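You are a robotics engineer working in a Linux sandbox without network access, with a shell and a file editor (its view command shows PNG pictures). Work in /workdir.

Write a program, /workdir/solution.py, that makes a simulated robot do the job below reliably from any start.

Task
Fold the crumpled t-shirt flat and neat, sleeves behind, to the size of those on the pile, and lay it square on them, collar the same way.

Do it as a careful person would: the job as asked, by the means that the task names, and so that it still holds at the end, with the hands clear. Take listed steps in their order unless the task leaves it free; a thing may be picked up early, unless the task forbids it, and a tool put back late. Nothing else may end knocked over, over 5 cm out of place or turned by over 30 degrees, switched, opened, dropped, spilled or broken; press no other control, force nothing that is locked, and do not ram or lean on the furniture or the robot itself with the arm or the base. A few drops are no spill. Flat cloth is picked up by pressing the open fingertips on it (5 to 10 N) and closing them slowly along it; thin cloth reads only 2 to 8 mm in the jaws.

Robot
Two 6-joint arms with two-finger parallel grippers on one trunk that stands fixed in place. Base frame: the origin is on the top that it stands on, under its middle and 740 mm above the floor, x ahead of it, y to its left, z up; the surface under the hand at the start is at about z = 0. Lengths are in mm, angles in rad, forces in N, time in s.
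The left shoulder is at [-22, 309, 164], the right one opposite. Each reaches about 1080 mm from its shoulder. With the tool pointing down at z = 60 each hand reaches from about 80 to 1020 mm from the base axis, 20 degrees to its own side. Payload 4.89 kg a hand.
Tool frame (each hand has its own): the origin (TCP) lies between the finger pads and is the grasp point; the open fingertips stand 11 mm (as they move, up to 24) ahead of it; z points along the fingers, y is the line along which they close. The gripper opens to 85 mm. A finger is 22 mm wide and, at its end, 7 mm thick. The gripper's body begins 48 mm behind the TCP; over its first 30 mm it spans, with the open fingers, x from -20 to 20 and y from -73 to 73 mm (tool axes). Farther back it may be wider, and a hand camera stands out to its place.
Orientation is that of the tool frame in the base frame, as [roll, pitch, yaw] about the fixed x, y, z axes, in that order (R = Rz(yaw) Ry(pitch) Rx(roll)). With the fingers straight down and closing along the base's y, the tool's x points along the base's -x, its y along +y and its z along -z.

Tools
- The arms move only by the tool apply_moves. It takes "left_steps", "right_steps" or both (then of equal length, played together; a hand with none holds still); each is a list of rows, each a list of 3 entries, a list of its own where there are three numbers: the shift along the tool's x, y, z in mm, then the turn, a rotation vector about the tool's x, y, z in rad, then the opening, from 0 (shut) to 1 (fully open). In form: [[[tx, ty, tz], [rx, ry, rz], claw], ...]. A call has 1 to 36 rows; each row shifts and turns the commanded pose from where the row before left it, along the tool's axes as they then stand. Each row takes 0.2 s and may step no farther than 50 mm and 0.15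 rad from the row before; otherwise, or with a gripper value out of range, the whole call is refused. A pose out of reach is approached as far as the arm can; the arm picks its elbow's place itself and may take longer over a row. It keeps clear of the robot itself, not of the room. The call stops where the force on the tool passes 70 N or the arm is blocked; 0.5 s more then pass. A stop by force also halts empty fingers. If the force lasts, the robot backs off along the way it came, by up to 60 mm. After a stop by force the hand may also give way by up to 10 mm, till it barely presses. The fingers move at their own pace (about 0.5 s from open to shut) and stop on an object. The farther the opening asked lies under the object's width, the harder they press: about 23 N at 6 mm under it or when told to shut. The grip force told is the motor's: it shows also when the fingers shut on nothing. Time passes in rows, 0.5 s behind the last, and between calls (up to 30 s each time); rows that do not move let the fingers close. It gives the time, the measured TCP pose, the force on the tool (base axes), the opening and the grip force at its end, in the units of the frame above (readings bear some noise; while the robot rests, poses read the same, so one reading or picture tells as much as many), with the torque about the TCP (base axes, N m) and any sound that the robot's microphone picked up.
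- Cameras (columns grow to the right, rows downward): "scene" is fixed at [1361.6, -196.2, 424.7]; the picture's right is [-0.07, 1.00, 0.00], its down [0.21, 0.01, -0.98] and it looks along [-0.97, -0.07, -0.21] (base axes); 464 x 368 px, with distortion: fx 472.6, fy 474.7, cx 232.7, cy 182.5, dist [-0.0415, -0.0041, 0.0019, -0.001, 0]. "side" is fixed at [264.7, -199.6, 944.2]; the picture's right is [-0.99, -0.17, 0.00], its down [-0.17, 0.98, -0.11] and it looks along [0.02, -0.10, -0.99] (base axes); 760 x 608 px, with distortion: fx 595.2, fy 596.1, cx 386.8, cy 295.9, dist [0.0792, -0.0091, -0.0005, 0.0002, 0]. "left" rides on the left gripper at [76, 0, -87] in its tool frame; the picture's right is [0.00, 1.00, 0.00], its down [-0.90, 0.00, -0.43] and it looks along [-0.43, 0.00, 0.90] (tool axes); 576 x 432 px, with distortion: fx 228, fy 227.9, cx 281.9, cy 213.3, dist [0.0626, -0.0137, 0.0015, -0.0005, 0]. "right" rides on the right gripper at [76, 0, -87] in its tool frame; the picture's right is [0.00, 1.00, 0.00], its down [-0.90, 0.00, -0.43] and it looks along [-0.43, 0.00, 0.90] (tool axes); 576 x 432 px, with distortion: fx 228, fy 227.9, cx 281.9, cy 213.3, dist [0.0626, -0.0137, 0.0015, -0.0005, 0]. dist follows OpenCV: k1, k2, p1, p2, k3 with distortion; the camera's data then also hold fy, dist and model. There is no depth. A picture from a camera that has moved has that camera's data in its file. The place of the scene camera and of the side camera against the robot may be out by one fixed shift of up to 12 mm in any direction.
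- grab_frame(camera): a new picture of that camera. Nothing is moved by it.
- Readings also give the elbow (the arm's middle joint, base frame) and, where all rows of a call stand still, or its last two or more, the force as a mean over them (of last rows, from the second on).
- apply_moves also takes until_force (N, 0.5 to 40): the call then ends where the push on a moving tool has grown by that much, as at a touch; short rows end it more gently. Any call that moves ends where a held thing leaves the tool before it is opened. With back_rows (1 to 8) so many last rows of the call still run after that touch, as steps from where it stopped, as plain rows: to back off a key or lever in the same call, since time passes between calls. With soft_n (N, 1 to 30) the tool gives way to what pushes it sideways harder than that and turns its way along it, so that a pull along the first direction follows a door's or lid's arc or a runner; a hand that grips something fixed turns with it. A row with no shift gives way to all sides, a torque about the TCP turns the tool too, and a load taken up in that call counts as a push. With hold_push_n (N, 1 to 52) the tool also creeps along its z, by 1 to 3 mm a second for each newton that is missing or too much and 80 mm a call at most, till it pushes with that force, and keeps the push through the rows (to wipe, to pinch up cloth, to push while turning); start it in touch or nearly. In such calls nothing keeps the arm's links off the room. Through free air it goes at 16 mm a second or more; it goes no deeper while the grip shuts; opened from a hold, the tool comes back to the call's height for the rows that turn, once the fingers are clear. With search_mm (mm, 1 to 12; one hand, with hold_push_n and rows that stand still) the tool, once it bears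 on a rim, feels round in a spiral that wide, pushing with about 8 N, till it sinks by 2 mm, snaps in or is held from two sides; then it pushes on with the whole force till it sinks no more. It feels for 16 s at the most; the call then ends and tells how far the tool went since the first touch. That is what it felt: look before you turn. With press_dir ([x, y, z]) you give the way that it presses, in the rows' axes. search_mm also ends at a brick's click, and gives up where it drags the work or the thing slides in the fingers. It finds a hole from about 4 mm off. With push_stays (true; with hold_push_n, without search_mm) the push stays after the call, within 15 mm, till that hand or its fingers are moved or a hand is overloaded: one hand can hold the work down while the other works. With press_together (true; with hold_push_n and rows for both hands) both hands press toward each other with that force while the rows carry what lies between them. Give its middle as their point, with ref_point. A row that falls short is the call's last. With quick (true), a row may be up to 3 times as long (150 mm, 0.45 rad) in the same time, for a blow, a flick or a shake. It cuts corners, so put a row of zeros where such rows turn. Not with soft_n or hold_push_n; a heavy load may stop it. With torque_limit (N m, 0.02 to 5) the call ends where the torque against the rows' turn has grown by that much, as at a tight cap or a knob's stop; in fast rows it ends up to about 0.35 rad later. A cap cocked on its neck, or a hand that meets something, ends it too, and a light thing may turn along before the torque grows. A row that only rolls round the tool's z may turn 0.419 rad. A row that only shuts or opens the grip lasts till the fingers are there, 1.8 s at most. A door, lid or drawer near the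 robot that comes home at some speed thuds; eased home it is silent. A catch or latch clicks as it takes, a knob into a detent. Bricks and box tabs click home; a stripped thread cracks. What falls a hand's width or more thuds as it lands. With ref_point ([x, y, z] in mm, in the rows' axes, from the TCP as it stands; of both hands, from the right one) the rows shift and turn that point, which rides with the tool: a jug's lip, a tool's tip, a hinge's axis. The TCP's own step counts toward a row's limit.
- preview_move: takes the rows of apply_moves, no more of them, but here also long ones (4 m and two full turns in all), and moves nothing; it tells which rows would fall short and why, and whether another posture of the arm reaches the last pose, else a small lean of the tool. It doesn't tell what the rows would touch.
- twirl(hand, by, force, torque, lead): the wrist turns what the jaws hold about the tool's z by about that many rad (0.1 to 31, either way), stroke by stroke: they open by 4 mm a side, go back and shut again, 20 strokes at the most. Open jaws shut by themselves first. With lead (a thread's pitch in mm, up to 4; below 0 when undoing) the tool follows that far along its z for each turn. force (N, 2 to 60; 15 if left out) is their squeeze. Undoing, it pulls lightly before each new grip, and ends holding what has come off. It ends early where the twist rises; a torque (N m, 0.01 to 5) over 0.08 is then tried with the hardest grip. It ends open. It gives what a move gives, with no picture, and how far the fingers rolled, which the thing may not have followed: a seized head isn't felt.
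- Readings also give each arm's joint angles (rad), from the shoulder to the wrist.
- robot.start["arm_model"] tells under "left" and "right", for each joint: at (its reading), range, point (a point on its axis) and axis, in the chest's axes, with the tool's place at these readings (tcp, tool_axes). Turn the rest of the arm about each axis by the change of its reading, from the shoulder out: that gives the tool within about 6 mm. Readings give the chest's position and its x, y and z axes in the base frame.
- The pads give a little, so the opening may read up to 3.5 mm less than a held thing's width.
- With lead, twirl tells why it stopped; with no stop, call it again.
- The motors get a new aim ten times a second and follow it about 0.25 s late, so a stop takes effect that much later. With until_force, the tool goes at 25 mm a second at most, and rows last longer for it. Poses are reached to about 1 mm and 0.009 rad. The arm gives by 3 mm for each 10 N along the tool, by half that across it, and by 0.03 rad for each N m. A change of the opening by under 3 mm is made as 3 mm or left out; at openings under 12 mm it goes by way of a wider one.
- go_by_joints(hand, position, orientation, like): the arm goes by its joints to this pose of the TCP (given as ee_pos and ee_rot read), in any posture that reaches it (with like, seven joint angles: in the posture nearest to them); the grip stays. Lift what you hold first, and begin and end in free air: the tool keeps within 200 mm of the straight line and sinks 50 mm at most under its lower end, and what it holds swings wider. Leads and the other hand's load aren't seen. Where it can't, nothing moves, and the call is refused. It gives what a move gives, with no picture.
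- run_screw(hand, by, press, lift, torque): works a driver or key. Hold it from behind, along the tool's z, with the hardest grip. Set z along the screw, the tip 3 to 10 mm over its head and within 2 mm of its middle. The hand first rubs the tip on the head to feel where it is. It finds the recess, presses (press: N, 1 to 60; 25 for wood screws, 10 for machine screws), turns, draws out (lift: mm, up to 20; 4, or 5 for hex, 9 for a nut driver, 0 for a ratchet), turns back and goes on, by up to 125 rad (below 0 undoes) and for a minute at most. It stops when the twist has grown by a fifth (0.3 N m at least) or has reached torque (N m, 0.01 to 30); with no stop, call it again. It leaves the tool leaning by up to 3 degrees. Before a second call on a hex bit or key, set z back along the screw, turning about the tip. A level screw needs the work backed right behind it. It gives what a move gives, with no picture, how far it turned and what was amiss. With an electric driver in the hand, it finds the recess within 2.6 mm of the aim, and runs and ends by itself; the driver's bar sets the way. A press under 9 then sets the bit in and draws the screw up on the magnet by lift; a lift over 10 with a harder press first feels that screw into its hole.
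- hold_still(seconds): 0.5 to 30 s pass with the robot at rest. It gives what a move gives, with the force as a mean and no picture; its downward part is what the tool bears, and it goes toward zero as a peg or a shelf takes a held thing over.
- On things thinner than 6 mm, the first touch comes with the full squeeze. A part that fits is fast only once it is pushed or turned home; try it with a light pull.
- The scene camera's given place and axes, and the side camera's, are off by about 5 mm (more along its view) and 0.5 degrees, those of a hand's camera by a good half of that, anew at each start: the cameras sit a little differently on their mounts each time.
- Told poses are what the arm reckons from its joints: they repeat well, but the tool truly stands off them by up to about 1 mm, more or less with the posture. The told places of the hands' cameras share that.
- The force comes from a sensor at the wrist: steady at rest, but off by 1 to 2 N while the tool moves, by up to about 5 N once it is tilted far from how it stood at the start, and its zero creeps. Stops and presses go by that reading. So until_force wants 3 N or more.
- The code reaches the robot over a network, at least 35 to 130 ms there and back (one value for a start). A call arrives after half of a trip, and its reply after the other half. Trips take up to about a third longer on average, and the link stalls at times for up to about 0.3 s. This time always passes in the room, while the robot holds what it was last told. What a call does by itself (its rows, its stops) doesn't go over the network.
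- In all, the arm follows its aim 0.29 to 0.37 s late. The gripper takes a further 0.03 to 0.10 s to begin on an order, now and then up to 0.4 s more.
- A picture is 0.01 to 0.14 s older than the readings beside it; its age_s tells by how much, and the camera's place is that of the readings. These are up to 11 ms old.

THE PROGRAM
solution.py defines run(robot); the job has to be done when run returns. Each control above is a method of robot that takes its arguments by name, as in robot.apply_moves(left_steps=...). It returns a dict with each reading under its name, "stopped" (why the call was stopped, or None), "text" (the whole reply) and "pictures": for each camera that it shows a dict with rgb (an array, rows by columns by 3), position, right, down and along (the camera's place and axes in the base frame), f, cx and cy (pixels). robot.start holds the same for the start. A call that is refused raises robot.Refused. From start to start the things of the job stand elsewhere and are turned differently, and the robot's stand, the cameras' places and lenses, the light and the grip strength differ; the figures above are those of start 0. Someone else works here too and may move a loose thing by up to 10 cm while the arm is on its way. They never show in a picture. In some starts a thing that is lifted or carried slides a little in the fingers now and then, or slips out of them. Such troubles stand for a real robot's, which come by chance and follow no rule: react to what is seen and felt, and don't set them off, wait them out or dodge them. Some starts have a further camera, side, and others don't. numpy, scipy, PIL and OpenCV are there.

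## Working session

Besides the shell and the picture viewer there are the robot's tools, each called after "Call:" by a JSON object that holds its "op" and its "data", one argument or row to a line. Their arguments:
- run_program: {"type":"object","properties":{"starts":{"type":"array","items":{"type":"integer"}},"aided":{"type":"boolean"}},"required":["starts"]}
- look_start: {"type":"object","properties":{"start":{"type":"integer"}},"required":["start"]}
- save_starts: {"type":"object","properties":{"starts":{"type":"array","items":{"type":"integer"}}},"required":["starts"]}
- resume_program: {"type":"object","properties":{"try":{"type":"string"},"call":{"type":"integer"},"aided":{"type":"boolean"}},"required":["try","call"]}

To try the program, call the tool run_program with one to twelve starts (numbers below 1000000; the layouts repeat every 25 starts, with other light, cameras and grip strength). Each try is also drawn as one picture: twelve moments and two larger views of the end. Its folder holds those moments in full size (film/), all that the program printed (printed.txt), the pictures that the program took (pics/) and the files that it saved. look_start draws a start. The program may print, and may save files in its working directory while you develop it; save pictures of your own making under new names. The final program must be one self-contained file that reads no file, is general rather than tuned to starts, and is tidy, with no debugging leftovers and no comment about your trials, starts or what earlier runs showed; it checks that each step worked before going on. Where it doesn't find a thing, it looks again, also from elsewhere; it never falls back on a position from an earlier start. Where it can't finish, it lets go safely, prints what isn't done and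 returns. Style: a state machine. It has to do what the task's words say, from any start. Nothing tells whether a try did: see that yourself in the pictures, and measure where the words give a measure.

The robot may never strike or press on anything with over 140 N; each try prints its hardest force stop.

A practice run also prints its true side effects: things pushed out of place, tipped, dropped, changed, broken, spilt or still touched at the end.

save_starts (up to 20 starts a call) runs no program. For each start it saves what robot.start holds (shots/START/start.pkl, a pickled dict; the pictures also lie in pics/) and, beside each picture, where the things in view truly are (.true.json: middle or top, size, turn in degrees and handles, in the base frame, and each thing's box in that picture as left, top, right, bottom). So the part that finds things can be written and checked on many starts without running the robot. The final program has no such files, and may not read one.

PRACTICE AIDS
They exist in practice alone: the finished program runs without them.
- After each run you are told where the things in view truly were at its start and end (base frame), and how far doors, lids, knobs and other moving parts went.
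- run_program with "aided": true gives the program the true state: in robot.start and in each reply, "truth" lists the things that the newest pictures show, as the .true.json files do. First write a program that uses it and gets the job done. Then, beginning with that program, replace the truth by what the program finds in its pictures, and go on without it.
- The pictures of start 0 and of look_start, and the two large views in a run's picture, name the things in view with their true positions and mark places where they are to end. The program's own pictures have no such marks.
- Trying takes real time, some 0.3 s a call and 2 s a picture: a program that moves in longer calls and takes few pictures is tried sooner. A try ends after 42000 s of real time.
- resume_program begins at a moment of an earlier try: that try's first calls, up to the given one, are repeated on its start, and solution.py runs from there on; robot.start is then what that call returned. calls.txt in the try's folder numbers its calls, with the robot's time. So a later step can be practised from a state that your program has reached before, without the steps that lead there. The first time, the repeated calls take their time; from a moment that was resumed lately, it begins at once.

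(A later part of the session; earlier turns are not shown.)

```bash
cd /workdir; cat src/see.py
```

```text
class Outline:
    """A t-shirt's outline, flat or folded down to a size: u across from the middle, v down from the collar's tips."""
    LENGTH, HALF, NECK = 660.0, 236.0, (0.0, 17.0)
    SIDE = np.array([(0, 17), (45, 12), (78, 0), (93, 18), (206, 68), (365, 185), (277, 307), (HALF, 283), (HALF, LENGTH)])
    CELL, LOW = 4.0, np.array([-1000.0, -700.0])
    AROUND = np.stack(np.meshgrid(*[[0, -1, 1]] * 3), -1).reshape(-1, 3) * [1 / 280, 1, 1]

    def __init__(self, width=None, length=LENGTH):
        side = self.SIDE if width is None else np.r_[self.SIDE[:4], [(width / 2, self.top(width / 2)), (width / 2, length)]]
        self.corners = np.r_[side, side[:0:-1] * [-1, 1]]
        inside = np.zeros((2000, 2000), np.uint8)
        cv2.fillPoly(inside, [np.round(self.corners - self.LOW).astype(np.int32)], 1)
        self.field = np.ascontiguousarray(signed_distance(inside)[::int(self.CELL), ::int(self.CELL)])

    def outside(self, u, v):
        """How far points lie outside the outline; below zero within it."""
        column, row = (((np.atleast_2d(w) - low) / self.CELL).astype(np.float32) for w, low in zip((u, v), self.LOW))
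        return cv2.remap(self.field, column, row, cv2.INTER_LINEAR, borderMode=cv2.BORDER_REPLICATE)

    @classmethod
    def top(cls, u):
        return float(np.interp(abs(u), cls.SIDE[:6, 0], cls.SIDE[:6, 1]))

    @staticmethod
    def material(poses, spots):
        """The (u, v) of spots; a pose is the shirt's turn and the (u, v) of the spots' origin."""
        turn, u, v = (np.reshape(poses, (-1, 3))[:, k, None].astype(np.float32) for k in range(3))
        a, b = np.asarray(spots, np.float32).reshape(-1, 2).T
        return u + b * np.cos(turn) + a * np.sin(turn), v + b * np.sin(turn) - a * np.cos(turn)

    @staticmethod
    def spots(pose, points):
        du, dv = (np.reshape(points, (-1, 2)) - pose[1:]).T
        return np.c_[du * math.sin(pose[0]) - dv * math.cos(pose[0]), du * math.cos(pose[0]) + dv * math.sin(pose[0])]

    def settle(self, pose, spots, weights, stiffness=0.0, steps=(8, 6, 4, 3, 2, 1, 1)):
        """The pose near a given one that best lays the outline on spots of a border."""
        first = pose
        for step in steps:
            tries = pose + self.AROUND * step
            costs = np.minimum(np.abs(self.outside(*self.material(tries, spots))), 10 + 2 * step) @ weights
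            pose = tries[np.argmin(costs / weights.sum() + stiffness * np.abs(tries - first) @ [280, 1, 1])]
        return pose


class Frame:
    """Axes on the table: a along a line, b to its right."""

    def __init__(self, origin, along):
        self.origin, self.along = np.asarray(origin, float), unit(along)
        self.across, self.stretch = self.along[::-1] * [1, -1], 1.0

    def local(self, places):
        return (np.reshape(places, (-1, 2)) - self.origin) @ np.array([self.along / self.stretch, self.across]).T

    def world(self, spots):
        return self.origin + np.reshape(spots, (-1, 2)) @ np.array([self.along * self.stretch, self.across])


class Sight:
    """What one look shows of the loose shirt: where it lies, and where the table is bare."""

    def __init__(self, plan, cloth, known):
        self.plan, self.cloth = plan, cloth
        self.bare = known & (1 - cloth)
        self.gap = signed_distance(cloth) * plan.CELL
        self.middle = plan.xy[cloth > 0].mean(0)
        self.rim = plan.places(rim(cloth))
        self.border = self.rim[plan.sample(cv2.erode(known | cloth, disc(3)), self.rim) > 0]
        self.area = float(cloth.sum()) * plan.CELL ** 2

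    def depth(self, places):
        return -self.plan.sample(self.gap, places)

    def inward(self, place, depth):
        """The nearest place that lies so deep within the cloth, and the way in."""
        deep = self.plan.xy[self.gap <= -min(depth, -self.gap.min())]
        grip = deep[np.argmin(np.linalg.norm(deep - place, axis=1))].astype(float)
        cloth = self.plan.xy[self.cloth > 0]
        return grip, heading(cloth[np.linalg.norm(cloth - grip, axis=1) < 90].mean(0) - place)

    def shows_print(self, places):
        """Whether the print on the chest is seen; places maps (u, v) to the table."""
        chest = cv2.fillConvexPoly(np.zeros_like(self.cloth), self.plan.pixels(places([(-130, 120), (130, 120), (130, 260), (-130, 260)])), 1)
        return ((chest > 0) & (self.gap < -8) & (self.plan.tint < 0.5) & self.plan.seen).sum() * self.plan.CELL ** 2 > 100


FLAT = Outline()
Grip = namedtuple("Grip", "point place half cost")


class Lay:
    """The outline fitted to a shirt that lies folded over once, along the line that it was held by."""
    MIRROR, STRETCHES = np.array([[1, 1], [1, -1]]), (0.97, 0.985, 1.0, 1.015, 1.03, 1.045)

    def __init__(self, sight, held):
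        """held are the places where the hands let go."""
        self.sight = sight
        self.crease = self.find_crease(held)
        sparse = np.zeros(sight.cloth.shape, bool)
        sparse[::18, ::18] = True
        groups = [sight.border[::max(1, len(sight.border) // 130)], sight.plan.xy[sparse & (sight.gap < -12)],
                  sight.plan.xy[sparse & (sight.bare > 0) & (sight.gap > 12) & (sight.gap < 170)]]
        groups = [spots[spots[:, 1] > 18] for spots in map(self.crease.local, groups)]
        self.kind = np.concatenate([np.full(len(spots), k) for k, spots in enumerate(groups)])
        self.spots = np.concatenate(groups)
        self.held = self.crease.local(held) * [1, 0]
        nearest = np.linalg.norm(self.spots[:, None] - self.held, axis=2).min(1)
        weights = np.interp(nearest, [60, 200], [0.3, 1.0]) * np.array([1.0, 0.5, 0.5])[self.kind]
        self.weights = (weights / max(weights[self.kind == 0].sum(), 1)).astype(np.float32)
        self.halves, self.misfit = self.search() if len(groups[0]) > 20 else (np.zeros((2, 3)), 9.0)
        self.collar = None
        collar, support = self.fitted(Outline.NECK, range(-60, 61, 15), 0.0)
        if support > 0.65:
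            self.collar = collar
        self.right_side = self.find_right_side()

    def find_crease(self, held):
        crease = Frame(np.mean(held, axis=0), np.subtract(*held))
        for band in (70, 25, 10):
            a, b = crease.local(self.sight.border).T
            on = (np.abs(a) < dist(*held) / 2 - 50) & (np.abs(b) < band)
            if on.sum() > 30:
                slope, offset = np.polyfit(a[on], b[on], 1)
                crease = Frame(crease.origin + offset * crease.across, crease.along + slope * crease.across)
        return crease

    def misfits(self, halves, stretch, cap, step=1):
        """How badly each pair of poses, for the half as it lies and the half folded over, explains the sight."""
        spots, kind = self.spots[::step] / [stretch, 1], self.kind[::step]
        out = np.minimum(*(FLAT.outside(*FLAT.material(halves[:, k], spots * self.MIRROR[k])) for k in (0, 1)))
        wrong = np.maximum(out * (kind != 2), -out * (kind != 1))
        loose = np.clip(FLAT.outside(*FLAT.material(halves.mean(1), self.held)) - 30, 0, 100).sum(1)
        apart = np.abs(halves[:, 0] - halves[:, 1]) @ [280, 1, 1]
        return np.minimum(wrong, cap) @ self.weights[::step] * step / cap + loose / 400 + apart / 1000 + abs(stretch - 1) / 2

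    def refine(self, halves, stretch, rounds):
        moves = np.concatenate([Outline.AROUND[:, None] * np.array(which)[:, None] for which in ((1, 1), (1, 0), (0, 1))])
        for step, cap, keep in rounds:
            tries = halves[:keep, None] + moves * step
            costs = self.misfits(tries.reshape(-1, 2, 3), stretch, cap).reshape(len(tries), -1)
            halves = tries[range(len(tries)), costs.argmin(1)][np.argsort(costs.min(1))]
        return float(costs.min()), stretch, halves

    def search(self):
        """Tries all poses coarsely, then refines the best with the shirt a little longer or shorter."""
        grid = np.meshgrid(np.radians(np.arange(-180, 180, 6)), np.arange(0, 250, 25), np.arange(50, 660, 25))
        halves = np.stack(grid, -1).reshape(-1, 1, 3).repeat(2, axis=1)
        halves = halves[np.argsort(self.misfits(halves, 1.0, 45, 2))]
        halves = self.refine(halves, 1.0, ((14, 40, 120), (12, 35, 100), (10, 30, 70), (8, 30, 50)))[2]
        rounds = ((12, 25, 24), (8, 25, 16), (8, 25, 10), (6, 25, 8), (4, 25, 5), (4, 25, 3), (2, 25, 2), (2, 25, 1), (1, 25, 1))
        misfit, self.crease.stretch, halves = min(self.refine(halves, stretch, rounds) for stretch in self.STRETCHES)
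        self.held[:, 0] /= self.crease.stretch
        return halves[0], misfit

    def half_of(self, point):
        return int(sum(FLAT.spots(pose, point)[0, 1] for pose in self.halves) < 0)

    def on_half(self, half, pose, points):
        return self.crease.world(FLAT.spots(pose, points) * self.MIRROR[half])

    def place(self, point, pose=None):
        half = self.half_of(point)
        return self.on_half(half, self.halves[half] if pose is None else pose, point)[0]

    def fitted(self, point, shifts=(0,), stiffness=0.06):
        """The pose by the border round one point alone, and how much of that border bears it out."""
        half = self.half_of(point)
        pose = self.collar if self.collar is not None and half == self.half_of(Outline.NECK) else self.halves[half]
        centre = FLAT.spots(pose, point)[0]
        spots = self.crease.local(self.sight.border)
        spots = spots[spots[:, 1] > 18] * self.MIRROR[half] - centre
        if len(spots) == 0:
            return pose, 0.0
        weights = np.exp(-(np.sum(spots ** 2, axis=1) / 140 ** 2) ** 2) + 1e-6
        poses = [FLAT.settle(np.r_[pose[0], point] + [0, shift, 0], spots, weights, stiffness) for shift in shifts]
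        off = np.abs(FLAT.outside(*FLAT.material(poses, spots)))
        best = np.argmin(np.minimum(off, 12) @ weights)
        return np.r_[poses[best][0], np.ravel(FLAT.material(poses[best], -centre))], (off[best] < 7) @ weights * Plan.CELL / 250

    def clear(self, place, half):
        """How far a place on one half lies outside the other."""
        return FLAT.outside(*FLAT.material(self.halves[1 - half], self.crease.local(place) * self.MIRROR[1 - half]))[0, 0]

    def exposure(self, place, half):
        """The same, with the other half fitted to the border near that place."""
        spot = self.crease.local(place) * self.MIRROR[1 - half]
        point = np.ravel(FLAT.material(self.halves[1 - half], spot))
        return FLAT.outside(*FLAT.material(self.fitted(point, stiffness=0.02)[0], spot))[0, 0]

    def end_grips(self):
        """Pinches at the two ends of the crease."""
        a, b = self.crease.local(self.sight.rim).T
        for way, held in zip((1, -1), self.held):
            place = self.sight.inward(self.sight.rim[np.argmax(way * a - 999 * (b > 110))], 20)[0]
            point = np.ravel(FLAT.material(self.halves.mean(0), held))
            yield Grip(point, place, 0, 25.0)

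    def grip(self, point):
        """A pinch at a point of the shirt, if nothing but that part of it would be caught."""
        pose, support = self.fitted(point)
        place, half = self.place(point, pose), self.half_of(point)
        clear = self.clear(place, half)
        if self.crease.local(place)[0, 1] < 40 or clear < 4 or support < 0.35 or self.sight.depth(place)[0] < 4:
            return None
        return Grip(np.array(point, float), place, half, 60 * max(0.0, 0.7 - support) + 1.2 * max(0.0, 26 - clear))

    def hem_corner(self, side):
        """The tip of one of the hem's corners, if it sticks out."""
        point = np.array([side * Outline.HALF, Outline.LENGTH])
        half = self.half_of(point)
        guess, within = self.on_half(half, self.halves[half], [point, point - [side, 1]])
        near = self.sight.rim[np.linalg.norm(self.sight.rim - guess, axis=1) < 100]
        if len(near) == 0:
            return None
        tip = near[np.argmax(near @ (guess - within))]
        return Grip(point, tip, half, 0.0) if dist(tip, guess) < 85 else None

    def find_right_side(self):
        """The sign of u on the wearer's right; 0 if the place of the print may be covered."""
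        neck, below, aside = self.chest([(0, 0), (0, 1), (1, 0)])
        if_front = np.sign(np.linalg.det([neck - below, aside - neck]))
        if self.sight.shows_print(self.chest):
            return if_front
        half = self.half_of(Outline.NECK)
        return -if_front * all(self.clear(place, half) > 0 for place in self.chest([(-60, 190), (60, 190)]))

    def way(self, grip, step):
        """The heading of a step in (u, v) from a grip."""
        return heading(np.subtract(*self.on_half(grip.half, self.halves[grip.half], [step, (0, 0)])))

    def chest(self, points):
        """Where points of the half with the collar lie."""
        half = self.half_of(Outline.NECK)
        return self.on_half(half, self.halves[half] if self.collar is None else self.collar, points)


def median(values, otherwise):
    return float(np.median(values)) if len(values) else otherwise


def sides(sight, frame, first, last):
    """Where the cloth's two sides lie across some axes, over a stretch along them; nan for a side that is not seen."""
    a, b = frame.local(sight.border).T
    return np.array([median(b[(a > first) & (a < last) & (way * b > 100)], math.nan) for way in (1, -1)])


class End:
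    """A straight end of the shirt's body, the hem or a fold: axes with a from its middle into the cloth."""
    SLACK = 40.0

    def __init__(self, sight, into, depth):
        """into is roughly the way into the cloth, depth how far in its sides lie open."""
        def outermost(frame):
            a = frame.local(sight.border)[:, 0]
            return a < a.min() + 14

        frame = max((Frame(sight.middle, direction(into + turn)) for turn in np.arange(-0.5, 0.5, 0.01)), key=lambda f: outermost(f).sum())
        on = outermost(frame)
        for _ in range(3 if on.sum() > 40 else 0):
            a, b = frame.local(sight.border).T
            slope, offset = np.polyfit(b[on], a[on], 1)
            frame = Frame(frame.origin + offset * frame.along, frame.along - slope * frame.across)
            on = np.abs(frame.local(sight.border)[:, 0]) < 7
        self.straight = on.sum() * Plan.CELL
        plus, minus = sides(sight, frame, 15, depth)
        self.width = plus - minus
        self.frame = Frame(frame.origin + np.nan_to_num((plus + minus) / 2) * frame.across, frame.along)

    def is_whole(self):
        return abs(self.width - 2 * Outline.HALF) < self.SLACK and self.straight > 220


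class Doubled:
    """The shirt folded across once, the chest on top: its fold, and the chest's pose by the shoulders' outline."""

    def __init__(self, sight, length):
        self.fold = End(sight, 0.0, 55)
        spots = self.fold.frame.local(sight.border)
        spots = spots[(spots[:, 0] > length - 110) & (np.abs(spots[:, 1]) < 185)]
        self.pose, self.misfit = np.array([0.0, 0.0, length]), math.inf
        if len(spots) > 50:
            self.pose = FLAT.settle(self.pose, spots, np.ones(len(spots)), steps=(10, 8, 6, 6, 4, 3, 2, 2, 1, 1, 1))
            self.misfit = float(np.minimum(np.abs(FLAT.outside(*FLAT.material(self.pose, spots))), 30).mean())
        self.skew, self.aside, self.length = self.pose

    def places(self, points):
        return self.fold.frame.world(FLAT.spots(self.pose, points))


class Packet:
    """A folded shirt's silhouette: its size, and axes with a from the collar's tips to the far end."""

    def __init__(self, sight, along=None):
        middle, sides, angle = cv2.minAreaRect(sight.rim.astype(np.float32))
        ways = [direction(math.radians(angle) + k * QUARTER) for k in range(4)]
        ways = ways[int(sides[0] < sides[1])::2] if along is None else [max(ways, key=lambda way: way @ along)]
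        border = sight.border if len(sight.border) > 50 else sight.rim
        self.misfit, self.frame, self.width, self.length = min((self.fit(border, middle, way) for way in ways), key=lambda f: f[0])
        self.border = self.frame.local(border)
        a, b = self.border.T
        self.bulge = float(max(np.abs(b).max() - self.width / 2, a.max() - self.length, -a.min()))

    @property
    def middle(self):
        return self.frame.world([self.length / 2, 0])[0]

    @staticmethod
    def fit(border, middle, way):
        frame = Frame(middle, way)
        for _ in range(2):
            a, b = frame.local(border).T
            sides = [(side * b > 0.3 * np.ptp(b)) & (a > a.min() + 70) & (a < a.max() - 25) for side in (1, -1)]
            if min(on.sum() for on in sides) < 12:
                return math.inf, frame, 0.0, 0.0
            lines = [np.polyfit(a[on], b[on], 1) for on in sides]
            slope, offset = np.mean(lines, axis=0)
            frame = Frame(frame.origin + offset * frame.across, frame.along + slope * frame.across)
        width = float(lines[0][1] - lines[1][1])
        a, b = frame.local(border).T
        top = (a < a.min() + 70) & (np.abs(b) < width / 2 - 15)
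        shoulders = median(a[top] - [Outline.top(u) for u in b[top]], a.min())
        length = median(a[(a > a.max() - 50) & (np.abs(b) < width / 2 - 25)], a.max()) - shoulders
        frame = Frame(frame.origin + shoulders * frame.along, frame.along)
        a, b = frame.local(border).T
        return float(np.abs(Outline(width, length).outside(b, a)).mean()), frame, width, length
```

```bash
cd /workdir; cat src/dev.py; echo ------; cat src/e11.py; echo ------; cat tools/b.sh; echo -----; cat tools/mm.sh; echo -----; cat tools/t41.py; echo ------; cat tools/t43.py; echo -----; cat tools/t44.py; echo ----; cat tools/t42.py; ls tools runs
```

```text
import pickle, time
class Enough(Exception): pass
class DevRobot:
    def __init__(s,robot):
        s.limit=1e9; s.r=robot; s.start=dict(robot.start); s.start.setdefault('chest position',[0,0,164]); s.start.setdefault('arm_model',{h:{'point':[[60,y,0]]} for h,y in zip(HANDS,(420,-420))}); s.Refused=robot.Refused; s.t0=time.time(); s.f=open('log.txt','w'); s.n=0; s.last=dict(robot.start); s.tag=''; s.calls=0
    def log(s,*a): print(*a,file=s.f,flush=True)
    def shirt(s):
        t=[t for t in (s.last.get('truth') or []) if 'neck' in t]
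        return t[0] if t else None
    def apply_moves(s,**kw):
        if s.last.get('time',0)>s.limit: raise Enough()
        rep=s.r.apply_moves(**kw); s.calls+=1
        s.last.update({k:v for k,v in rep.items() if k!='truth'})
        n=max(len(v) for k,v in kw.items() if k.endswith('steps'))
        f=lambda v:'['+' '.join('%.0f'%x for x in v)+']'
        g=lambda v:'['+' '.join('%.1f'%x for x in v)+']'
        s.log(f"#{s.calls} [{time.time()-s.t0:5.0f}] t={rep['time']} {s.tag} n={n} {'push' if 'hold_push_n' in kw else ''}",*[f"{h[0].upper()}{f(rep[h+'_ee_pos'])} w{rep[h+'_width']} F{g(rep[h+'_contact_force'])}" for h in HANDS], 'STOP '+rep['stopped'][:90] if rep['stopped'] else '')
        known=('time','left_','right_','chest','left joints','right joints','stops so far','stopped in','hardest press')
        extra=[l for l in rep['text'].split('\n') if l and not l.startswith(known)]
        if extra: s.log('     text:',' | '.join(extra)[:500])
        return rep
    def grab_frame(s,camera):
        rep=s.r.grab_frame(camera=camera); s.calls+=1
        if rep.get('truth'): s.last['truth']=rep['truth']
        s.n+=1
        p=dict(rep['pictures'][camera]); p['state']={k:v for k,v in s.last.items() if k not in('pictures','text')}; p['camera']=camera
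        p['png']=cv2.imencode('.png',np.asarray(p.pop('rgb')))[1]
        pickle.dump(p,open(f'p{s.n:03d}_{s.tag}_{camera}.pkl','wb'))
        t=s.shirt()
        s.log(f"#{s.calls} pic {s.n} {camera} {s.tag}",([[round(x) for x in c] for c in t['own_corners']+[t['neck']]],t['lies_open']) if t and rep.get('truth') else '')
        return rep
    def __getattr__(s,name):
        def call(**kw):
            s.calls+=1
            return getattr(s.r,name)(**kw)
        return call

def dev_top(plan,marks=(),label='',box=(0,620,-900,480),scale=1.0):
    im=np.clip(plan.colour*[215,208,190],0,255).astype('u1')
    i0,i1=[int((x-plan.LOW[0])/2) for x in box[:2]]; j0,j1=[int((y-plan.LOW[1])/2) for y in box[2:]]
    im=im[i0:i1,j0:j1][::-1,::-1,::-1].copy()
    def px(p): return (int(((box[3]-p[1])/2-0.5)*scale),int(((box[1]-p[0])/2-0.5)*scale))
    for x in range(-300,1000,100):
        for y in range(-1100,800,100): cv2.circle(im,px((x,y)),1,(0,0,255),-1)
    for m in marks:
        if isinstance(m[0],str):
            cv2.circle(im,px(m[1]),3,m[2],1); cv2.putText(im,m[0],(px(m[1])[0]+4,px(m[1])[1]-3),0,0.4,m[2],1)
        else: cv2.polylines(im,[np.array([px(q) for q in m[0]])],True,m[1],1)
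    cv2.putText(im,label,(4,14),0,0.45,(255,0,255),1)
    return im

STATES=('find_pile','survey','draw_out','lay_rope','take_tail','spread','take_corners','take_shoulders','show_hem','take_hem','lay_by_hem','take_waist','fold_across','take_side','turn_about','stack','inspect','recover','unstack','mend')
def instrument(job,r,limit=1e9):
    count=[0]
    def wrapped(name,f):
        def g():
            r.tag=name
            if r.last.get('time',0)>limit and name in('draw_out',): raise Enough()
            r.log('--',name,'at call',r.calls); sight,pile=job.sight,job.pile
            nxt=None
            try: nxt=f()
            finally:
              try:
               if job.sight is not None and job.sight is not sight:
                count[0]+=1; mk=[]; to=getattr(nxt,'tag',None); lab=f"{count[0]} t={r.last.get('time')} {name}>{to}"
                t=r.shirt(); S=job.sight
                if t: mk+=[(n,c,(0,255,255)) for n,c in zip(['HR','HL','SL','SR','N'],t['own_corners']+[t['neck']])]
                lay=job.lay
                if name=='survey' and lay:
                    O=FLAT.corners; O=np.concatenate([np.linspace(a,b,20) for a,b in zip(O,np.roll(O,-1,0))])
                    mk.append(([lay.place(p) for p in O],(0,255,0)))
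                    lab+=f' mis {lay.misfit:.2f} right {lay.right_side}'
                    r.log('   halves',lay.halves.round(2).tolist(),lay.crease.stretch,'span',job.span)
                if to in('draw_out','take_shoulders','take_corners'): mk+=[(h[0],p,(255,255,255)) for h,p in job.poses.items()]
                elif name!='survey': mk+=[(h[0],job.rig[h].pose,(255,255,255)) for h in HANDS if job.rig[h].holding]
                if name in('take_hem','take_waist'):
                    e=End(S,math.pi*(name=='take_hem'),60); lab+=f' w {e.width:.0f} st {e.straight:.0f} at {e.frame.origin.round()} {math.degrees(heading(-e.frame.along)):.1f}'
                    mk.append((e.frame.world([(0,-236),(0,236),(75,236),(75,-236)]),(0,255,0)))
                if name=='take_waist': lab+=f' sides {np.round(getattr(job,"sides",0))} depths {np.round(job.grip_depths)}'
                if name=='take_side' and job.doubled:
                    d=job.doubled; lab+=f' w {d.fold.width:.0f} st {d.fold.straight:.0f} l {d.length:.0f} sk {d.skew:.3f} as {d.aside:.0f} mis {d.misfit:.1f}'
                    mk.append((d.places(Outline(472,d.length).corners),(0,255,0)))
                    r.log('   fold',d.fold.frame.origin.round(),round(math.degrees(heading(d.fold.frame.along)),1))
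                if name=='inspect' and getattr(job,'packet',None):
                    s=job.packet; lab+=f' w {s.width:.0f} l {s.length:.0f} bulge {s.bulge:.0f} mis {s.misfit:.1f} at {s.middle.round()} {math.degrees(heading(s.frame.along)):.1f}'
                    mk.append((s.frame.world(Outline(s.width,s.length).corners[:,::-1]),(0,255,0)))
                if job.pile: mk.append((job.pile.frame.world(Outline(job.pile.width,job.pile.length).corners[:,::-1]),(0,128,255)))
                r.log('  ',lab); cv2.imwrite(f'v{count[0]:02d}.jpg',dev_top(job.sight.plan,mk,lab))
               if job.pile is not pile:
                p=job.pile; r.log('   pile',p.frame.world([p.length/2,0]).round(),round(math.degrees(heading(p.frame.along)),1),round(p.width),round(p.length),'top',job.pile_top,'edge',job.edge)
              except Exception:
                import traceback; r.log('DEVBUG',traceback.format_exc())
            return nxt
        g.tag=name
        return g
    for name in STATES:
        if hasattr(job,name): setattr(job,name,wrapped(name,getattr(job,name)))
LAY={(309,-197):0,(304,-154):1,(289,-202):2,(281,-151):3,(270,-202):4,(284,-181):5,(298,-200):6,(241,-172):7,(286,-156):8,(326,-277):9,(274,-186):10,(296,-235):11,(338,-174):12,(284,-185):13,(244,-181):14,(261,-191):15,(275,-183):16,(286,-202):17,(322,-139):18,(305,-229):19,(340,-270):20,(293,-207):21,(346,-225):22,(314,-205):23,(260,-186):24}
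def layout(r):
    if not r.shirt(): return -1
    c=r.shirt()['centre']; return LAY[min(LAY,key=lambda k:dist(k,c))]

def dev_setup(job,y=292):
    job.edge=550.; job.pile_top=38.
    p=Packet.__new__(Packet); p.frame=Frame((163,y),(1,0)); p.width,p.length=279.,363.; job.pile=p
    plan=Plan([]); job.pile_patch=cv2.fillPoly(np.zeros(plan.seen.shape,np.uint8),[plan.pixels(p.frame.world(Outline(310,410).corners[:,::-1]-[20,0]))],1)
------

def run(robot):
    r=DevRobot(robot); r.log(time.ctime()); r.limit=200
    job=Job(r); k=layout(r); End.SLACK=60.
    r.log('layout',k)
    def shots(*cams):
        for c in cams:
            if c in r.start['pictures']: r.grab_frame(camera=c)
    def watch():
        if r.tag in('fold_across','turn_about'): shots('right','left','scene')
    job.watch=watch
    drag=job.drag_in
    def dragged(*a):
        if r.tag!='spread': shots('scene')
        drag(*a)
        if r.tag=='lay_by_hem': shots('scene','side')
    job.drag_in=dragged
    job.is_square=lambda d: d.fold.straight>150 and d.misfit<14 and abs(d.length-job.pile.length)<60
    N=job.TO_AND_FRO
    V=[N[:4]+((231,257,0.62),(216,217,0.62),(115,200,0.6))+N[7:],
       N[:6]+((96,215,0.6),(-4,165,0.5),(-79,95,0.5),(-122,24,0.5)),
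       N[:2]+((-94,270,0.1),(86,205,0.5),(235,195,0.62),(195,215,0.65),(96,205,0.6))+N[7:]]
    def stack():
        paths=[N,V[k%3],N] if r.last['time']<160 else [N]
        for t,path in enumerate(paths):
            if t: job.sweep([job.over_pile(*s) for s in((-80,130,0.4),(-30,300,0.3),(-150,500,0.1),path[0])],[40,55,60,60])
            cuts=(1,4,5,7,9,len(path)) if t==0 else (1,len(path))
            for a,b in zip(cuts,cuts[1:]):
                job.sweep([job.over_pile(*s) for s in path[a:b]],[20 if j==len(path)-1 else job.PACE for j in range(a,b)])
                if b<len(path): shots('scene')
            shots('left','right','scene','side'); r.log('HELD',t,r.shirt())
        job.let_go()
        return job.inspect
    job.stack=stack
    def inspect():
        x,y=job.pile.middle
        job.go({"left": [x+20,y-20,530], "right": [470,-150,330,QUARTER]})
        r.hold_still(seconds=0.5)
        shots('left','right','scene','side')
        r.log('FINAL',r.shirt())
    job.inspect=inspect
    instrument(job,r,limit=150)
    try: job.run()
    except (Enough,GiveUp) as e: r.log('END',repr(e))
    except Exception:
        import traceback; r.log(traceback.format_exc()); print('crash')
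    r.log(time.ctime())
------
cd /workdir; cat src/core.py src/see.py src/job.py src/dev.py src/${1:-e11}.py > build.py
-----
# mm.sh STATE|- n1 n2 : run the mock on two starts
cd /workdir; st=$1; shift; [ $st = - ] && st=
for n in "$@"; do timeout 280 python tools/mock4.py $n $st > /tmp/m$n.txt 2>&1 & done; wait
for n in "$@"; do grep -v "TOUCH.*{('[a-z]*', 7): ([-0-9, ]*)}" /tmp/m$n.txt; grep -v '^#\|^--' /tmp/mock$n/log.txt | tail -22; done
-----
exec(open('tools/lays.py').read())
ims=[]
for run in sys.argv[1:]:
    job=job_for(run)
    for pics,ends,lab in list(lays(run))[:1]:
        vs=G(run,*pics); job.see_shirt(vs,4.0); S=job.sight
        lay=m.Lay(S,ends)
        out=[];mk=[]
        for side in (1,-1):
            pt=np.array([side*365,185.]); half=lay.half_of(pt)
            pose,sup=lay.fitted(pt)
            guess,within=lay.on_half(half,pose,[pt,pt-[side*0.99,-0.15]])
            if lay.crease.local(guess)[0,1]<150: continue
            near=S.rim[np.linalg.norm(S.rim-guess,axis=1)<60]
            if not len(near): continue
            tip=near[np.argmax(near@(guess-within))]
            g=S.inward(tip,13)[0]
            out.append((side,round(sup,2),round(m.dist(tip,guess)),'h',round(float(lay.exposure(tip,half))),'at13',round(float(lay.exposure(g,half))),round(float(lay.clear(g,half))),'d',round(m.dist(tip,g)),tip.round().tolist()))
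            mk+=[('t',tip,(255,255,255)),('g',g,(0,255,255))]
        print(run,round(lay.misfit,2),lay.right_side,out)
        ims.append(draw(job,lay,f'{run[-2:]}',mk))
from sheet import sheet
cv2.imwrite('view/a.png',sheet(ims,5,380))
------
exec(open('tools/lays.py').read())
for run in sys.argv[1:]:
    job=job_for(run)
    for pics,ends,lab in lays(run):
        vs=G(run,*pics); job.see_shirt(vs,4.0)
        for a in job.rig.arm.values(): a.read(vs[1].state); a.pose=m.pose_of(a.position,a.turn,0.)
        job.lay=lay=m.Lay(job.sight,ends); job.missed=[]
        points = [(side * u, m.Outline.top(u) + depth) for side in (1, -1) for depth in (23, 48) for u in (175, 205, 230, 260, 300, 330)]
        gs=[g for g in [*map(lay.grip, points), *lay.end_grips()] if g]
        print(run,lab,job.choose_shoulders())
        for g in gs: 
            hand='left' if g.point[0]*lay.right_side>0 else 'right'
            y=m.wrap(lay.way(g,(1,0.4*np.sign(g.point[0])))+m.QUARTER,math.pi)-m.QUARTER
            print('   ',g.point.round(),g.place.round(),round(g.cost),hand,[int(job.can_pinch(hand,job.pinch_pose(hand,g.place,y+t))) for t in (0,.35,-.35,.7,-.7,1.05,-1.05)],round(y,2))
-----
exec(open('tools/lays.py').read())
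import ast
for run in sys.argv[1:]:
    job=job_for(run); log=open(f'runs/{run}/log.txt').read()
    f=sorted(glob.glob(f'runs/{run}/p*_inspect_left.pkl'))
    if not f: continue
    pv=V(sorted(glob.glob(f'runs/{run}/p*_take_side_left.pkl'))[0])
    plan=m.Plan([pv],0.4*38.5); pile=m.Packet(m.Sight(plan,job.folded_patches(plan)[0],plan.seen.astype('u1')))
    def pr(plan,pile):
        a,b=pile.frame.local(plan.xy.reshape(-1,2)).T
        on=(a>100)&(a<300)&(np.abs(b)<pile.width/2-12)&(plan.tint.ravel()<0.5)
        return on.sum()*4,np.percentile(a[on],[5,50,95]).round(),np.percentile(b[on],[3,50,97]).round()
    v=V(f[-1]); t=ast.literal_eval(re.search(r'FINAL (.*)',log).group(1))
    plan=m.Plan([v],38.5+17)
    p=max(m.patches(plan.blue&(plan.xy[...,0]<job.edge+60),30000),key=lambda p:p[tuple(plan.pixels(pile.middle)[0][::-1])])
    a,b=pile.frame.local(plan.places(m.rim(p))).T
    print(run[-2:],'over: collar %.0f fold %.0f near %.0f far %.0f'%(-a.min(),a.max()-pile.length,b.max()-pile.width/2,-b.min()-pile.width/2),'print',pr(plan,pile),'pile print',pr(m.Plan([pv],38.5),pile)[1:], 'N',pile.frame.local(t['neck'][:2]).round())
----
exec(open('tools/lays.py').read())
import ast
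for run in sys.argv[1:]:
    job=job_for(run); log=open(f'runs/{run}/log.txt').read()
    f=glob.glob(f'runs/{run}/p*_take_waist_left.pkl')
    if not f: continue
    v=V(f[0]); job.see_shirt([v],2.0); S=job.sight; B=S.border
    rows=re.findall(r'take_waist n=\d+ push L\[(\S+) (\S+) \S+\].*R\[(\S+) (\S+) \S+\]',log)[-1]
    L,Rr=np.array(rows,float).reshape(2,2)
    yc=(L[1]+Rr[1])/2
    out=[]
    fits=[]
    for s in(1,-1):
        on=(B[:,0]>220)&(B[:,0]<470)&(s*(B[:,1]-yc)>150)
        k,o=np.polyfit(B[on,0],B[on,1],1); fits.append((k,o)); out.append(f'side {k:.3f} y420={k*420+o:.0f} n={on.sum()}')
    on=(B[:,0]<200)&(np.abs(B[:,1]-yc)<190)
    k,o=np.polyfit(B[on,1],B[on,0],1); out.append(f'hem {-k:.3f} x={k*yc+o:.0f} n={on.sum()} res {np.std(B[on,0]-k*B[on,1]-o):.1f}')
    dl,dr=L[0]-(k*L[1]+o),Rr[0]-(k*Rr[1]+o)
    pin=-(L[0]-Rr[0])/(L[1]-Rr[1])
    t=ast.literal_eval(re.findall(r'pic \d+ left take_side (.*)',log)[-1])[0]
    g=re.search(r'fold \[ *(\S+) +(\S+) *\] (\S+)',log); fo=m.Frame((float(g[1]),float(g[2])),m.direction(math.radians(float(g[3]))))
    loc=fo.local(np.array(t)[:,:2]).round()
    print(run[-2:],*out,f'| pinchrot {pin:.3f} d {dl:.0f} {dr:.0f} | true HR {loc[0]} HL {loc[1]} N {loc[4]}',re.search(r'l \d+ sk \S+ as \S+',log)[0])
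runs:
004_start0
005_start0
005_start1
005_start2
006_start0
007_start0
007_start1
007_start10
007_start11
007_start12
007_start2
007_start3
007_start4
007_start5
007_start6
007_start8
007_start9
008_start0
008_start1
008_start10
008_start11
008_start12
008_start2
008_start3
008_start4
008_start5
008_start6
008_start8
008_start9
009_start12
010_start8
011_start12
012_start12
013_start12
014_start12
015_start12
016_start13
016_start14
016_start15
016_start16
016_start17
016_start18
016_start19
016_start20
016_start21
016_start22
016_start23
016_start24
017_start12
018_start12
019_start25
019_start26
019_start27
019_start28
019_start29
019_start30
019_start31
019_start33
019_start34
019_start35
019_start36
019_start37
020_start38
020_start39
020_start40
020_start41
020_start42
020_start43
020_start44
020_start45
020_start46
020_start47
020_start48
020_start49
021_start50
021_start51
021_start52
021_start53
021_start54
021_start55
021_start56
021_start58
021_start59
021_start60
021_start61
021_start62
022_start63
022_start64
022_start65
022_start66
022_start67
022_start68
022_start69
022_start70
022_start71
022_start72
022_start73
022_start74
023_start75
023_start76
023_start77
023_start78
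023_start79
023_start80
023_start81
023_start83
023_start84
023_start85
023_start86
023_start87

tools:
b.sh
cache.py
cl
fin.py
geo.py
kin.py
lays.py
lib.py
mm.sh
mock.py
mock2.py
mock3.py
mock4.py
sheet.py
show.py
sm.sh
t10.py
t11.py
t12.py
t13.py
t14.py
t15.py
t16.py
t17.py
t18.py
t19.py
t20.py
t21.py
t22.py
t23.py
t30.py
t31.py
t32.py
t33.py
t34.py
t40.py
t41.py
t42.py
t43.py
t44.py
t7.py
t8.py
t9.py
vs.py
vv.py
z.py
```

```bash
cd /workdir; cat tools/mock.py 2>/dev/null | head -420; cat tools/lays.py; cat tools/z.py; cat tools/show.py
```

```text
"""Stand-in for the robot: kinematics, clearances and a paper-like cloth."""
import sys,pickle,json,os,numpy as np,importlib.util,cv2,math
sys.path.insert(0,'/workdir/tools')
from kin import Kin
from scipy.spatial.transform import Rotation as Rot
from scipy.spatial import cKDTree
SIDE=np.array([(0,17),(45,12),(78,0),(93,18),(206,68),(365,185),(277,307),(236,283),(236,660)],float)
POLY=np.r_[SIDE,SIDE[:0:-1]*[-1,1]]
G=np.stack(np.meshgrid(np.arange(-366,367,3.),np.arange(0,661,3.)),-1).reshape(-1,2)
G=G[[cv2.pointPolygonTest(POLY.astype('f4'),tuple(map(float,p)),False)>=0 for p in G]]
def nrm(v): return v/np.linalg.norm(v)
class Mock:
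    class Refused(Exception): pass
    def __init__(s,n,m):
        d=pickle.load(open(f'/workdir/shots/{n}/start.pkl','rb')); s.start=d; s.m=m; s.rng=np.random.default_rng(n)
        d['truth']=json.load(open(f'/workdir/shots/{n}/pics/000_side.true.json'))['things']
        s.K={h:Kin(d['arm_model'][h],np.array(d['chest position'])) for h in('left','right')}
        s.q={h:s.K[h].at.copy() for h in s.K}; s.p={h:np.array(d[h+'_ee_pos']) for h in s.K}; s.R={h:Rot.from_euler('xyz',d[h+'_ee_rot']).as_matrix() for h in s.K}
        s.w={h:85. for h in s.K}; s.t=0; s.arms={h:m.Arm(h,d) for h in s.K}
        t=[t for t in d['truth'] if 'neck' in t][0]
        s.P=np.array(t['centre'][:2])+(G-[0,330])*[.5,.55]; s.hold={}; s.top={}; s.w0={}; s.face=0; s.pile=np.array([161,244 if n%25 in(9,20) else 294.]); s.f={h:np.zeros(3) for h in s.K}
    def rep(s,stopped=None):
        r={'stopped':stopped,'text':'','time':round(s.t,1),'pictures':{}}
        for h in s.K:
            r[h+'_ee_pos']=s.p[h].round(1).tolist(); r[h+'_ee_rot']=Rot.from_matrix(s.R[h]).as_euler('xyz').tolist()
            q=s.q[h]; r[h+'_joint angles']=[q[0],q[1],0,*q[2:]]; r[h+'_contact_force']=s.f[h].tolist(); r[h+'_width']=s.w[h]
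        return r
    def cloth(s):
        hs=list(s.hold)
        if len(hs)==1 and s.top[hs[0]]>700:
            h=hs[0]; d=np.linalg.norm(G-G[s.hold[h]],axis=1); e=G[d.argmax()]-G[s.hold[h]]; c=(G-G[s.hold[h]])@nrm(e[::-1]*[1,-1])
            s.P=s.p[h][:2]+np.c_[c*0.22+(h=='left')*0.3*np.maximum(d-s.p[h][2],0),(20-np.maximum(d-s.p[h][2]+40,0)*0.97)*(1 if h=='left' else -1)]; s.face=0; s.far=d.argmax()
        if len(hs)==2:
            a,b=G[s.hold['left']],G[s.hold['right']]; A,B=s.p['left'][:2],s.p['right'][:2]
            T=max(0,np.linalg.norm(A-B)-np.linalg.norm(a-b)+20)*0.15; u=np.r_[nrm(A-B),0]; s.f={'left':-T*u,'right':T*u}
            e=nrm(a-b+1e-6); E=nrm(A-B); c=(G-b)@(e[::-1]*[1,-1])
            tag=s.dev.tag; U=np.where(abs(G[:,0])>140,np.sign(G[:,0])*280-G[:,0],G[:,0]); n=E[::-1]*[1,-1]
            if tag in('stack','restack'):
                s.f={h:np.zeros(3) for h in s.K}
                s.P=(A+B)/2+np.outer(np.where(G[:,1]<363,G[:,1],np.maximum(726-G[:,1],100))-61,n)+np.outer(U,E); s.face=1
            elif tag=='fold_across':
                s.f={h:np.zeros(3) for h in s.K}
                if s.p['left'][2]>200:
                    s.tip=np.array([(A+B)[0]/2-25,-300.]); s.P=s.tip+np.c_[U,np.minimum(G[:,1],450)]
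                elif hasattr(s,'tip'): s.P=s.tip+np.c_[U,np.where(G[:,1]<352,G[:,1],np.maximum(704-G[:,1],55))]
            elif tag=='spread' and min(s.top.values())>400:
                if s.w0.get('laid'): pass
                else:
                    s.P=(A+B)/2+np.outer((G-(a+b)/2)@e,E)+np.outer(abs(c)-26*(abs(c)>0),n); s.face=-np.sign(a[0])
                    if s.p['left'][2]<60: s.w0={'laid':1,'B':B.copy(),'P':s.P.copy()}
            elif tag=='fold_far_side' and min(s.top.values())>45:
                g=nrm(np.array([s.P0[G[:,0]==0][-1]-s.P0[G[:,0]==0][0]])[0]); n=g[::-1]*[1,-1]
                mid=(s.at+B)/2@n-11; d=s.P0@n-mid; s.P=s.P0-2*np.outer(np.maximum(d,0),n)
        else: s.f={h:np.zeros(3) for h in s.K}; s.w0={}
    def apply_moves(s,**kw):
        k=3 if kw.get('quick') else 1
        ns=[len(kw[h+'_steps']) for h in s.K if h+'_steps' in kw]; assert len(set(ns))==1 and 1<=ns[0]<=36
        s.t+=0.2*ns[0]+0.8+(1 if 'hold_push_n' in kw else 0)
        bad={h:[] for h in s.K}; near=(999,); pole=(999,); back=(999,); stopped=None
        for i in range(ns[0]):
            for h in s.K:
                if h+'_steps' not in kw: continue
                d,rv,o=kw[h+'_steps'][i]
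                assert np.linalg.norm(d)<=50*k+1e-6 and np.linalg.norm(rv)<=0.15*k and 0<=o<=1,(d,rv,o)
                s.p[h]=s.p[h]+s.R[h]@d; s.R[h]=s.R[h]@Rot.from_rotvec(rv).as_matrix()
                if o>0: s.hold.pop(h,None)
                elif 'hold_push_n' in kw:
                    dd=np.linalg.norm(s.P-s.p[h][:2],axis=1)
                    if dd.min()<10:
                        c=np.flatnonzero(dd<dd.min()+2.5); s.hold[h]=c[np.argmin(abs(G[c,0]))]; s.top[h]=0; s.at=s.p['right'][:2].copy(); s.P0=s.P.copy()
                        nr=lambda u,v:np.linalg.norm(G-[u,v],axis=1).argmin()
                        if s.dev.tag=='draw_out' and h=='left': s.sg=s.rng.choice([-1,1]); s.hold[h]=nr(s.sg*222,520)
                        if s.dev.tag=='take_tail': s.hold[h]=nr(-s.sg*330,205) if h=='right' else nr(*(G[s.far]*0.97+[0,10]))
                        for kk in s.top: s.top[kk]=0
                s.w[h]=round(o*85,1) if o>0 else (8.0 if s.dev.tag in('take_hem','take_packet') else 3.0)*(h in s.hold)
                if h in s.hold: s.top[h]=max(s.top[h],s.p[h][2])
                s.q[h],e=s.K[h].ik(s.p[h],s.R[h],s.q[h])
                W=s.p[h]-242*s.R[h][:,2]; rr=np.linalg.norm((W-s.K[h].pt[0])[:2])
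                if e>2 or rr<np.interp(s.p[h][2],[300,600],[258,170]) or abs(np.sin(s.q[h][4]))<0.25: bad[h].append((s.p[h].round().tolist(),round(e),round(rr),s.q[h].round(2).tolist()))
                if 'until_force' in kw and s.p[h][2]<59: stopped='touch'
            r=s.rep()
            for a in s.arms.values(): a.read(r)
            L={h:a.limbs() for h,a in s.arms.items()}
            near=min(near,(round(s.m.clearance(L['left'],L['right'])),i,s.p['left'].round().tolist(),s.p['right'].round().tolist()))
            for h in L: pole=min(pole,(round(s.m.clearance(L[h],[(np.array([0,0,0.]),np.array([0,0,60.]),45),(np.array([-60,0,105.]),np.array([45,0,105.]),33),(np.array([0,0,100.]),np.array([-120,0,800.]),18)])),h,s.p[h].round().tolist()))
            for h in L: back=min(back,(round(min(min(a[0],b[0])-r for a,b,r in L[h])),h,s.p[h].round().tolist()))
            if stopped: break
        s.cloth(); s.n=getattr(s,'n',0)+1
        for h in s.K:
            if bad[h]: print('  REACH',round(s.t),s.dev.tag,h,len(bad[h]),bad[h][0],bad[h][-1])
        if near[0]<40: print('  ARMS',round(s.t),s.dev.tag,near)
        if back[0]<-238: print('  BACK',round(s.t),s.dev.tag,back)
        if pole[0]<25: print('  POLE',round(s.t),s.dev.tag,pole)
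        return s.rep(stopped)
    def grab_frame(s,camera):
        p=dict(s.start['pictures'][camera])
        if camera in s.K:
            R=s.R[camera]; p['position']=s.p[camera]+R@[76,0,-87]; p['right']=R@[0,1,0]; p['down']=R@[-.903,0,-.43]; p['along']=R@[-.43,0,.903]; p['dist']=np.zeros(5)
            v,u=np.mgrid[:432,:576]; ray=((u-p['cx'])/p['f'])[...,None]*p['right']+((v-p['cy'])/p.get('fy',p['f']))[...,None]*p['down']+p['along']
            def px(P): return np.round((np.asarray(P)[...,::-1]+[1200,400])/2).astype('i4')
            tex=np.full((700,1100,3),(205,198,178),'u1'); m=np.zeros((700,1100),'u1'); q=np.clip(px(s.P),0,[1099,699]); m[q[:,1],q[:,0]]=1
            tex[cv2.morphologyEx(m,cv2.MORPH_CLOSE,np.ones((4,4),'u1'))>0]=(58,92,145)
            if s.face>0:
                q=np.clip(px(s.P[(abs(abs(G[:,0])-70)<45)&(abs(G[:,1]-200)<12)]),0,[1099,699]); m[:]=0; m[q[:,1],q[:,0]]=1; tex[cv2.dilate(m,np.ones((2,2),'u1'))>0]=(200,200,200)
            tex[475:]=(120,125,128)
            pl=np.zeros((700,1100),'u1'); cv2.fillPoly(pl,[px(s.pile+s.m.Outline(272,358).corners[:,::-1]+[6,0])],1)
            def hit(z):
                P=p['position']-ray*((p['position'][2]-z)/np.minimum(ray[...,2:],-1e-3)); return ((P[...,1]+1200)/2).astype('f4'),((P[...,0]+400)/2).astype('f4')
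            p['rgb']=cv2.remap(tex,*hit(4),1,borderValue=(120,125,128)); p['rgb'][cv2.remap(pl,*hit(29),0)>0]=(58,92,145)
        r=s.rep(); r['pictures']={camera:p}
        t=dict([t for t in s.start['truth'] if 'neck' in t][0]); at=lambda u,v:[*s.P[np.linalg.norm(G-[u,v],axis=1).argmin()],5]
        t['own_corners']=[at(-230,655),at(230,655),at(360,185),at(-360,185)]; t['neck']=at(0,18); r['truth']=[t]; return r
    def preview_move(s,**kw): return {'text':'every row is in reach'}
    def hold_still(s,seconds): s.t+=seconds; return s.rep()
if __name__=='__main__':
    spec=importlib.util.spec_from_file_location('solution','/workdir/solution.py'); m=importlib.util.module_from_spec(spec); spec.loader.exec_module(m)
    for n in sys.argv[1:]:
        os.system(f'rm -rf /tmp/mock{n}; mkdir -p /tmp/mock{n}'); os.chdir(f'/tmp/mock{n}')
        r=Mock(int(n),m); r.dev=type('D',(),{'tag':''})
        if hasattr(m,'DevRobot'):
            init=getattr(m,'_init',m.DevRobot.__init__); m._init=init
            def new(self,robot): init(self,robot); robot.dev=self
            m.DevRobot.__init__=new
        m.run(r); print('start',n,'sim time',round(r.t))
exec(open('tools/z.py').read())
import os,re,math
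def lays(run):
    """(views, held, label) for each survey that follows a lay"""
    L=open(f'runs/{run}/log.txt').read().split('\n'); out=[]; ends=None; pics=[]
    for l in L:
        g=re.search(r'spread n=\d+ +L\[(\S+) (\S+) (\S+)\] w(\S+) .*R\[(\S+) (\S+) (\S+)\] w(\S+)',l)
        if g and float(g[3])<45 and float(g[4])<20 and ends is None: ends=np.array([[g[1],g[2]],[g[5],g[6]]],float)
        g=re.search(r'pic (\d+) \w+ survey',l)
        if g: pics.append(int(g[1]))
        if 'survey>' in l:
            if ends is not None: out.append((pics[-2:],ends,l.strip()))
            ends=None; pics=[]
    return out
class R: start={**d}
def job_for(run):
    vs=G(run,1,2); R.start={**d,**vs[1].state}; job=m.Job(R); p=m.Plan(vs,0.0); job.edge=p.front_edge(); job.pile_patch=job.folded_patches(p)[0]
    q=m.Packet.__new__(m.Packet); q.frame=m.Frame((163,294),(1,0)); q.width,q.length=279.,363.; job.pile=q; job.pile_top=38.
    return job
def draw(job,lay,label,mk=()):
    O=m.FLAT.corners; O=np.concatenate([np.linspace(a,b,20) for a,b in zip(O,np.roll(O,-1,0))])
    im=m.dev_top(job.sight.plan,[([lay.place(p) for p in O],(0,255,0)),*mk],label,box=(40,600,-860,140))
    for p in job.sight.border[::4]: cv2.circle(im,(int((140-p[1])/2-.5),int((600-p[0])/2-.5)),1,(0,0,255),-1)
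    return im
import sys; sys.path.insert(0,'tools')
from lib import *
m=module(('core','see','job','dev')); d=pickle.load(open('shots/0/start.pkl','rb'))
def V(f):
    p=loadp(f); st={**d,**p['state']}; v=m.View(p,p['camera'],{h:m.Arm(h,st) for h in m.HANDS}); v.state=st; return v
def G(run,*ns): return [V(glob.glob(f'runs/{run}/p{n:03d}*')[0]) for n in ns]
def crop(f,box,scale):
    im=loadp(glob.glob(f)[0])['rgb'][box[1]:box[3],box[0]:box[2],::-1]; return cv2.resize(im,None,fx=scale,fy=scale,interpolation=cv2.INTER_CUBIC)
import sys,glob,pickle,cv2,numpy as np
sys.path.insert(0,'/workdir/tools')
from sheet import sheet
def load(f):
    if f.endswith('.pkl'):
        p=pickle.load(open(f,'rb')); return (cv2.imdecode(p['png'],1) if 'png' in p else p['rgb'])[:,:,::-1].copy()
    return cv2.imread(f)
if __name__=='__main__':
    cols=int(sys.argv[1]); w=int(sys.argv[2]); ims=[]
    for f in sys.argv[3:]:
        im=load(f); im=cv2.resize(im,(w,int(im.shape[0]*w/im.shape[1])),interpolation=cv2.INTER_AREA if im.shape[1]>w else cv2.INTER_CUBIC)
        t=f.split('/'); cv2.putText(im,(t[1] if len(t)>2 else '')+' '+t[-1][:-4],(3,14),0,0.45,(0,0,255),1); ims.append(im)
    cv2.imwrite('/workdir/view/a.png',sheet(ims,cols,w))
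```

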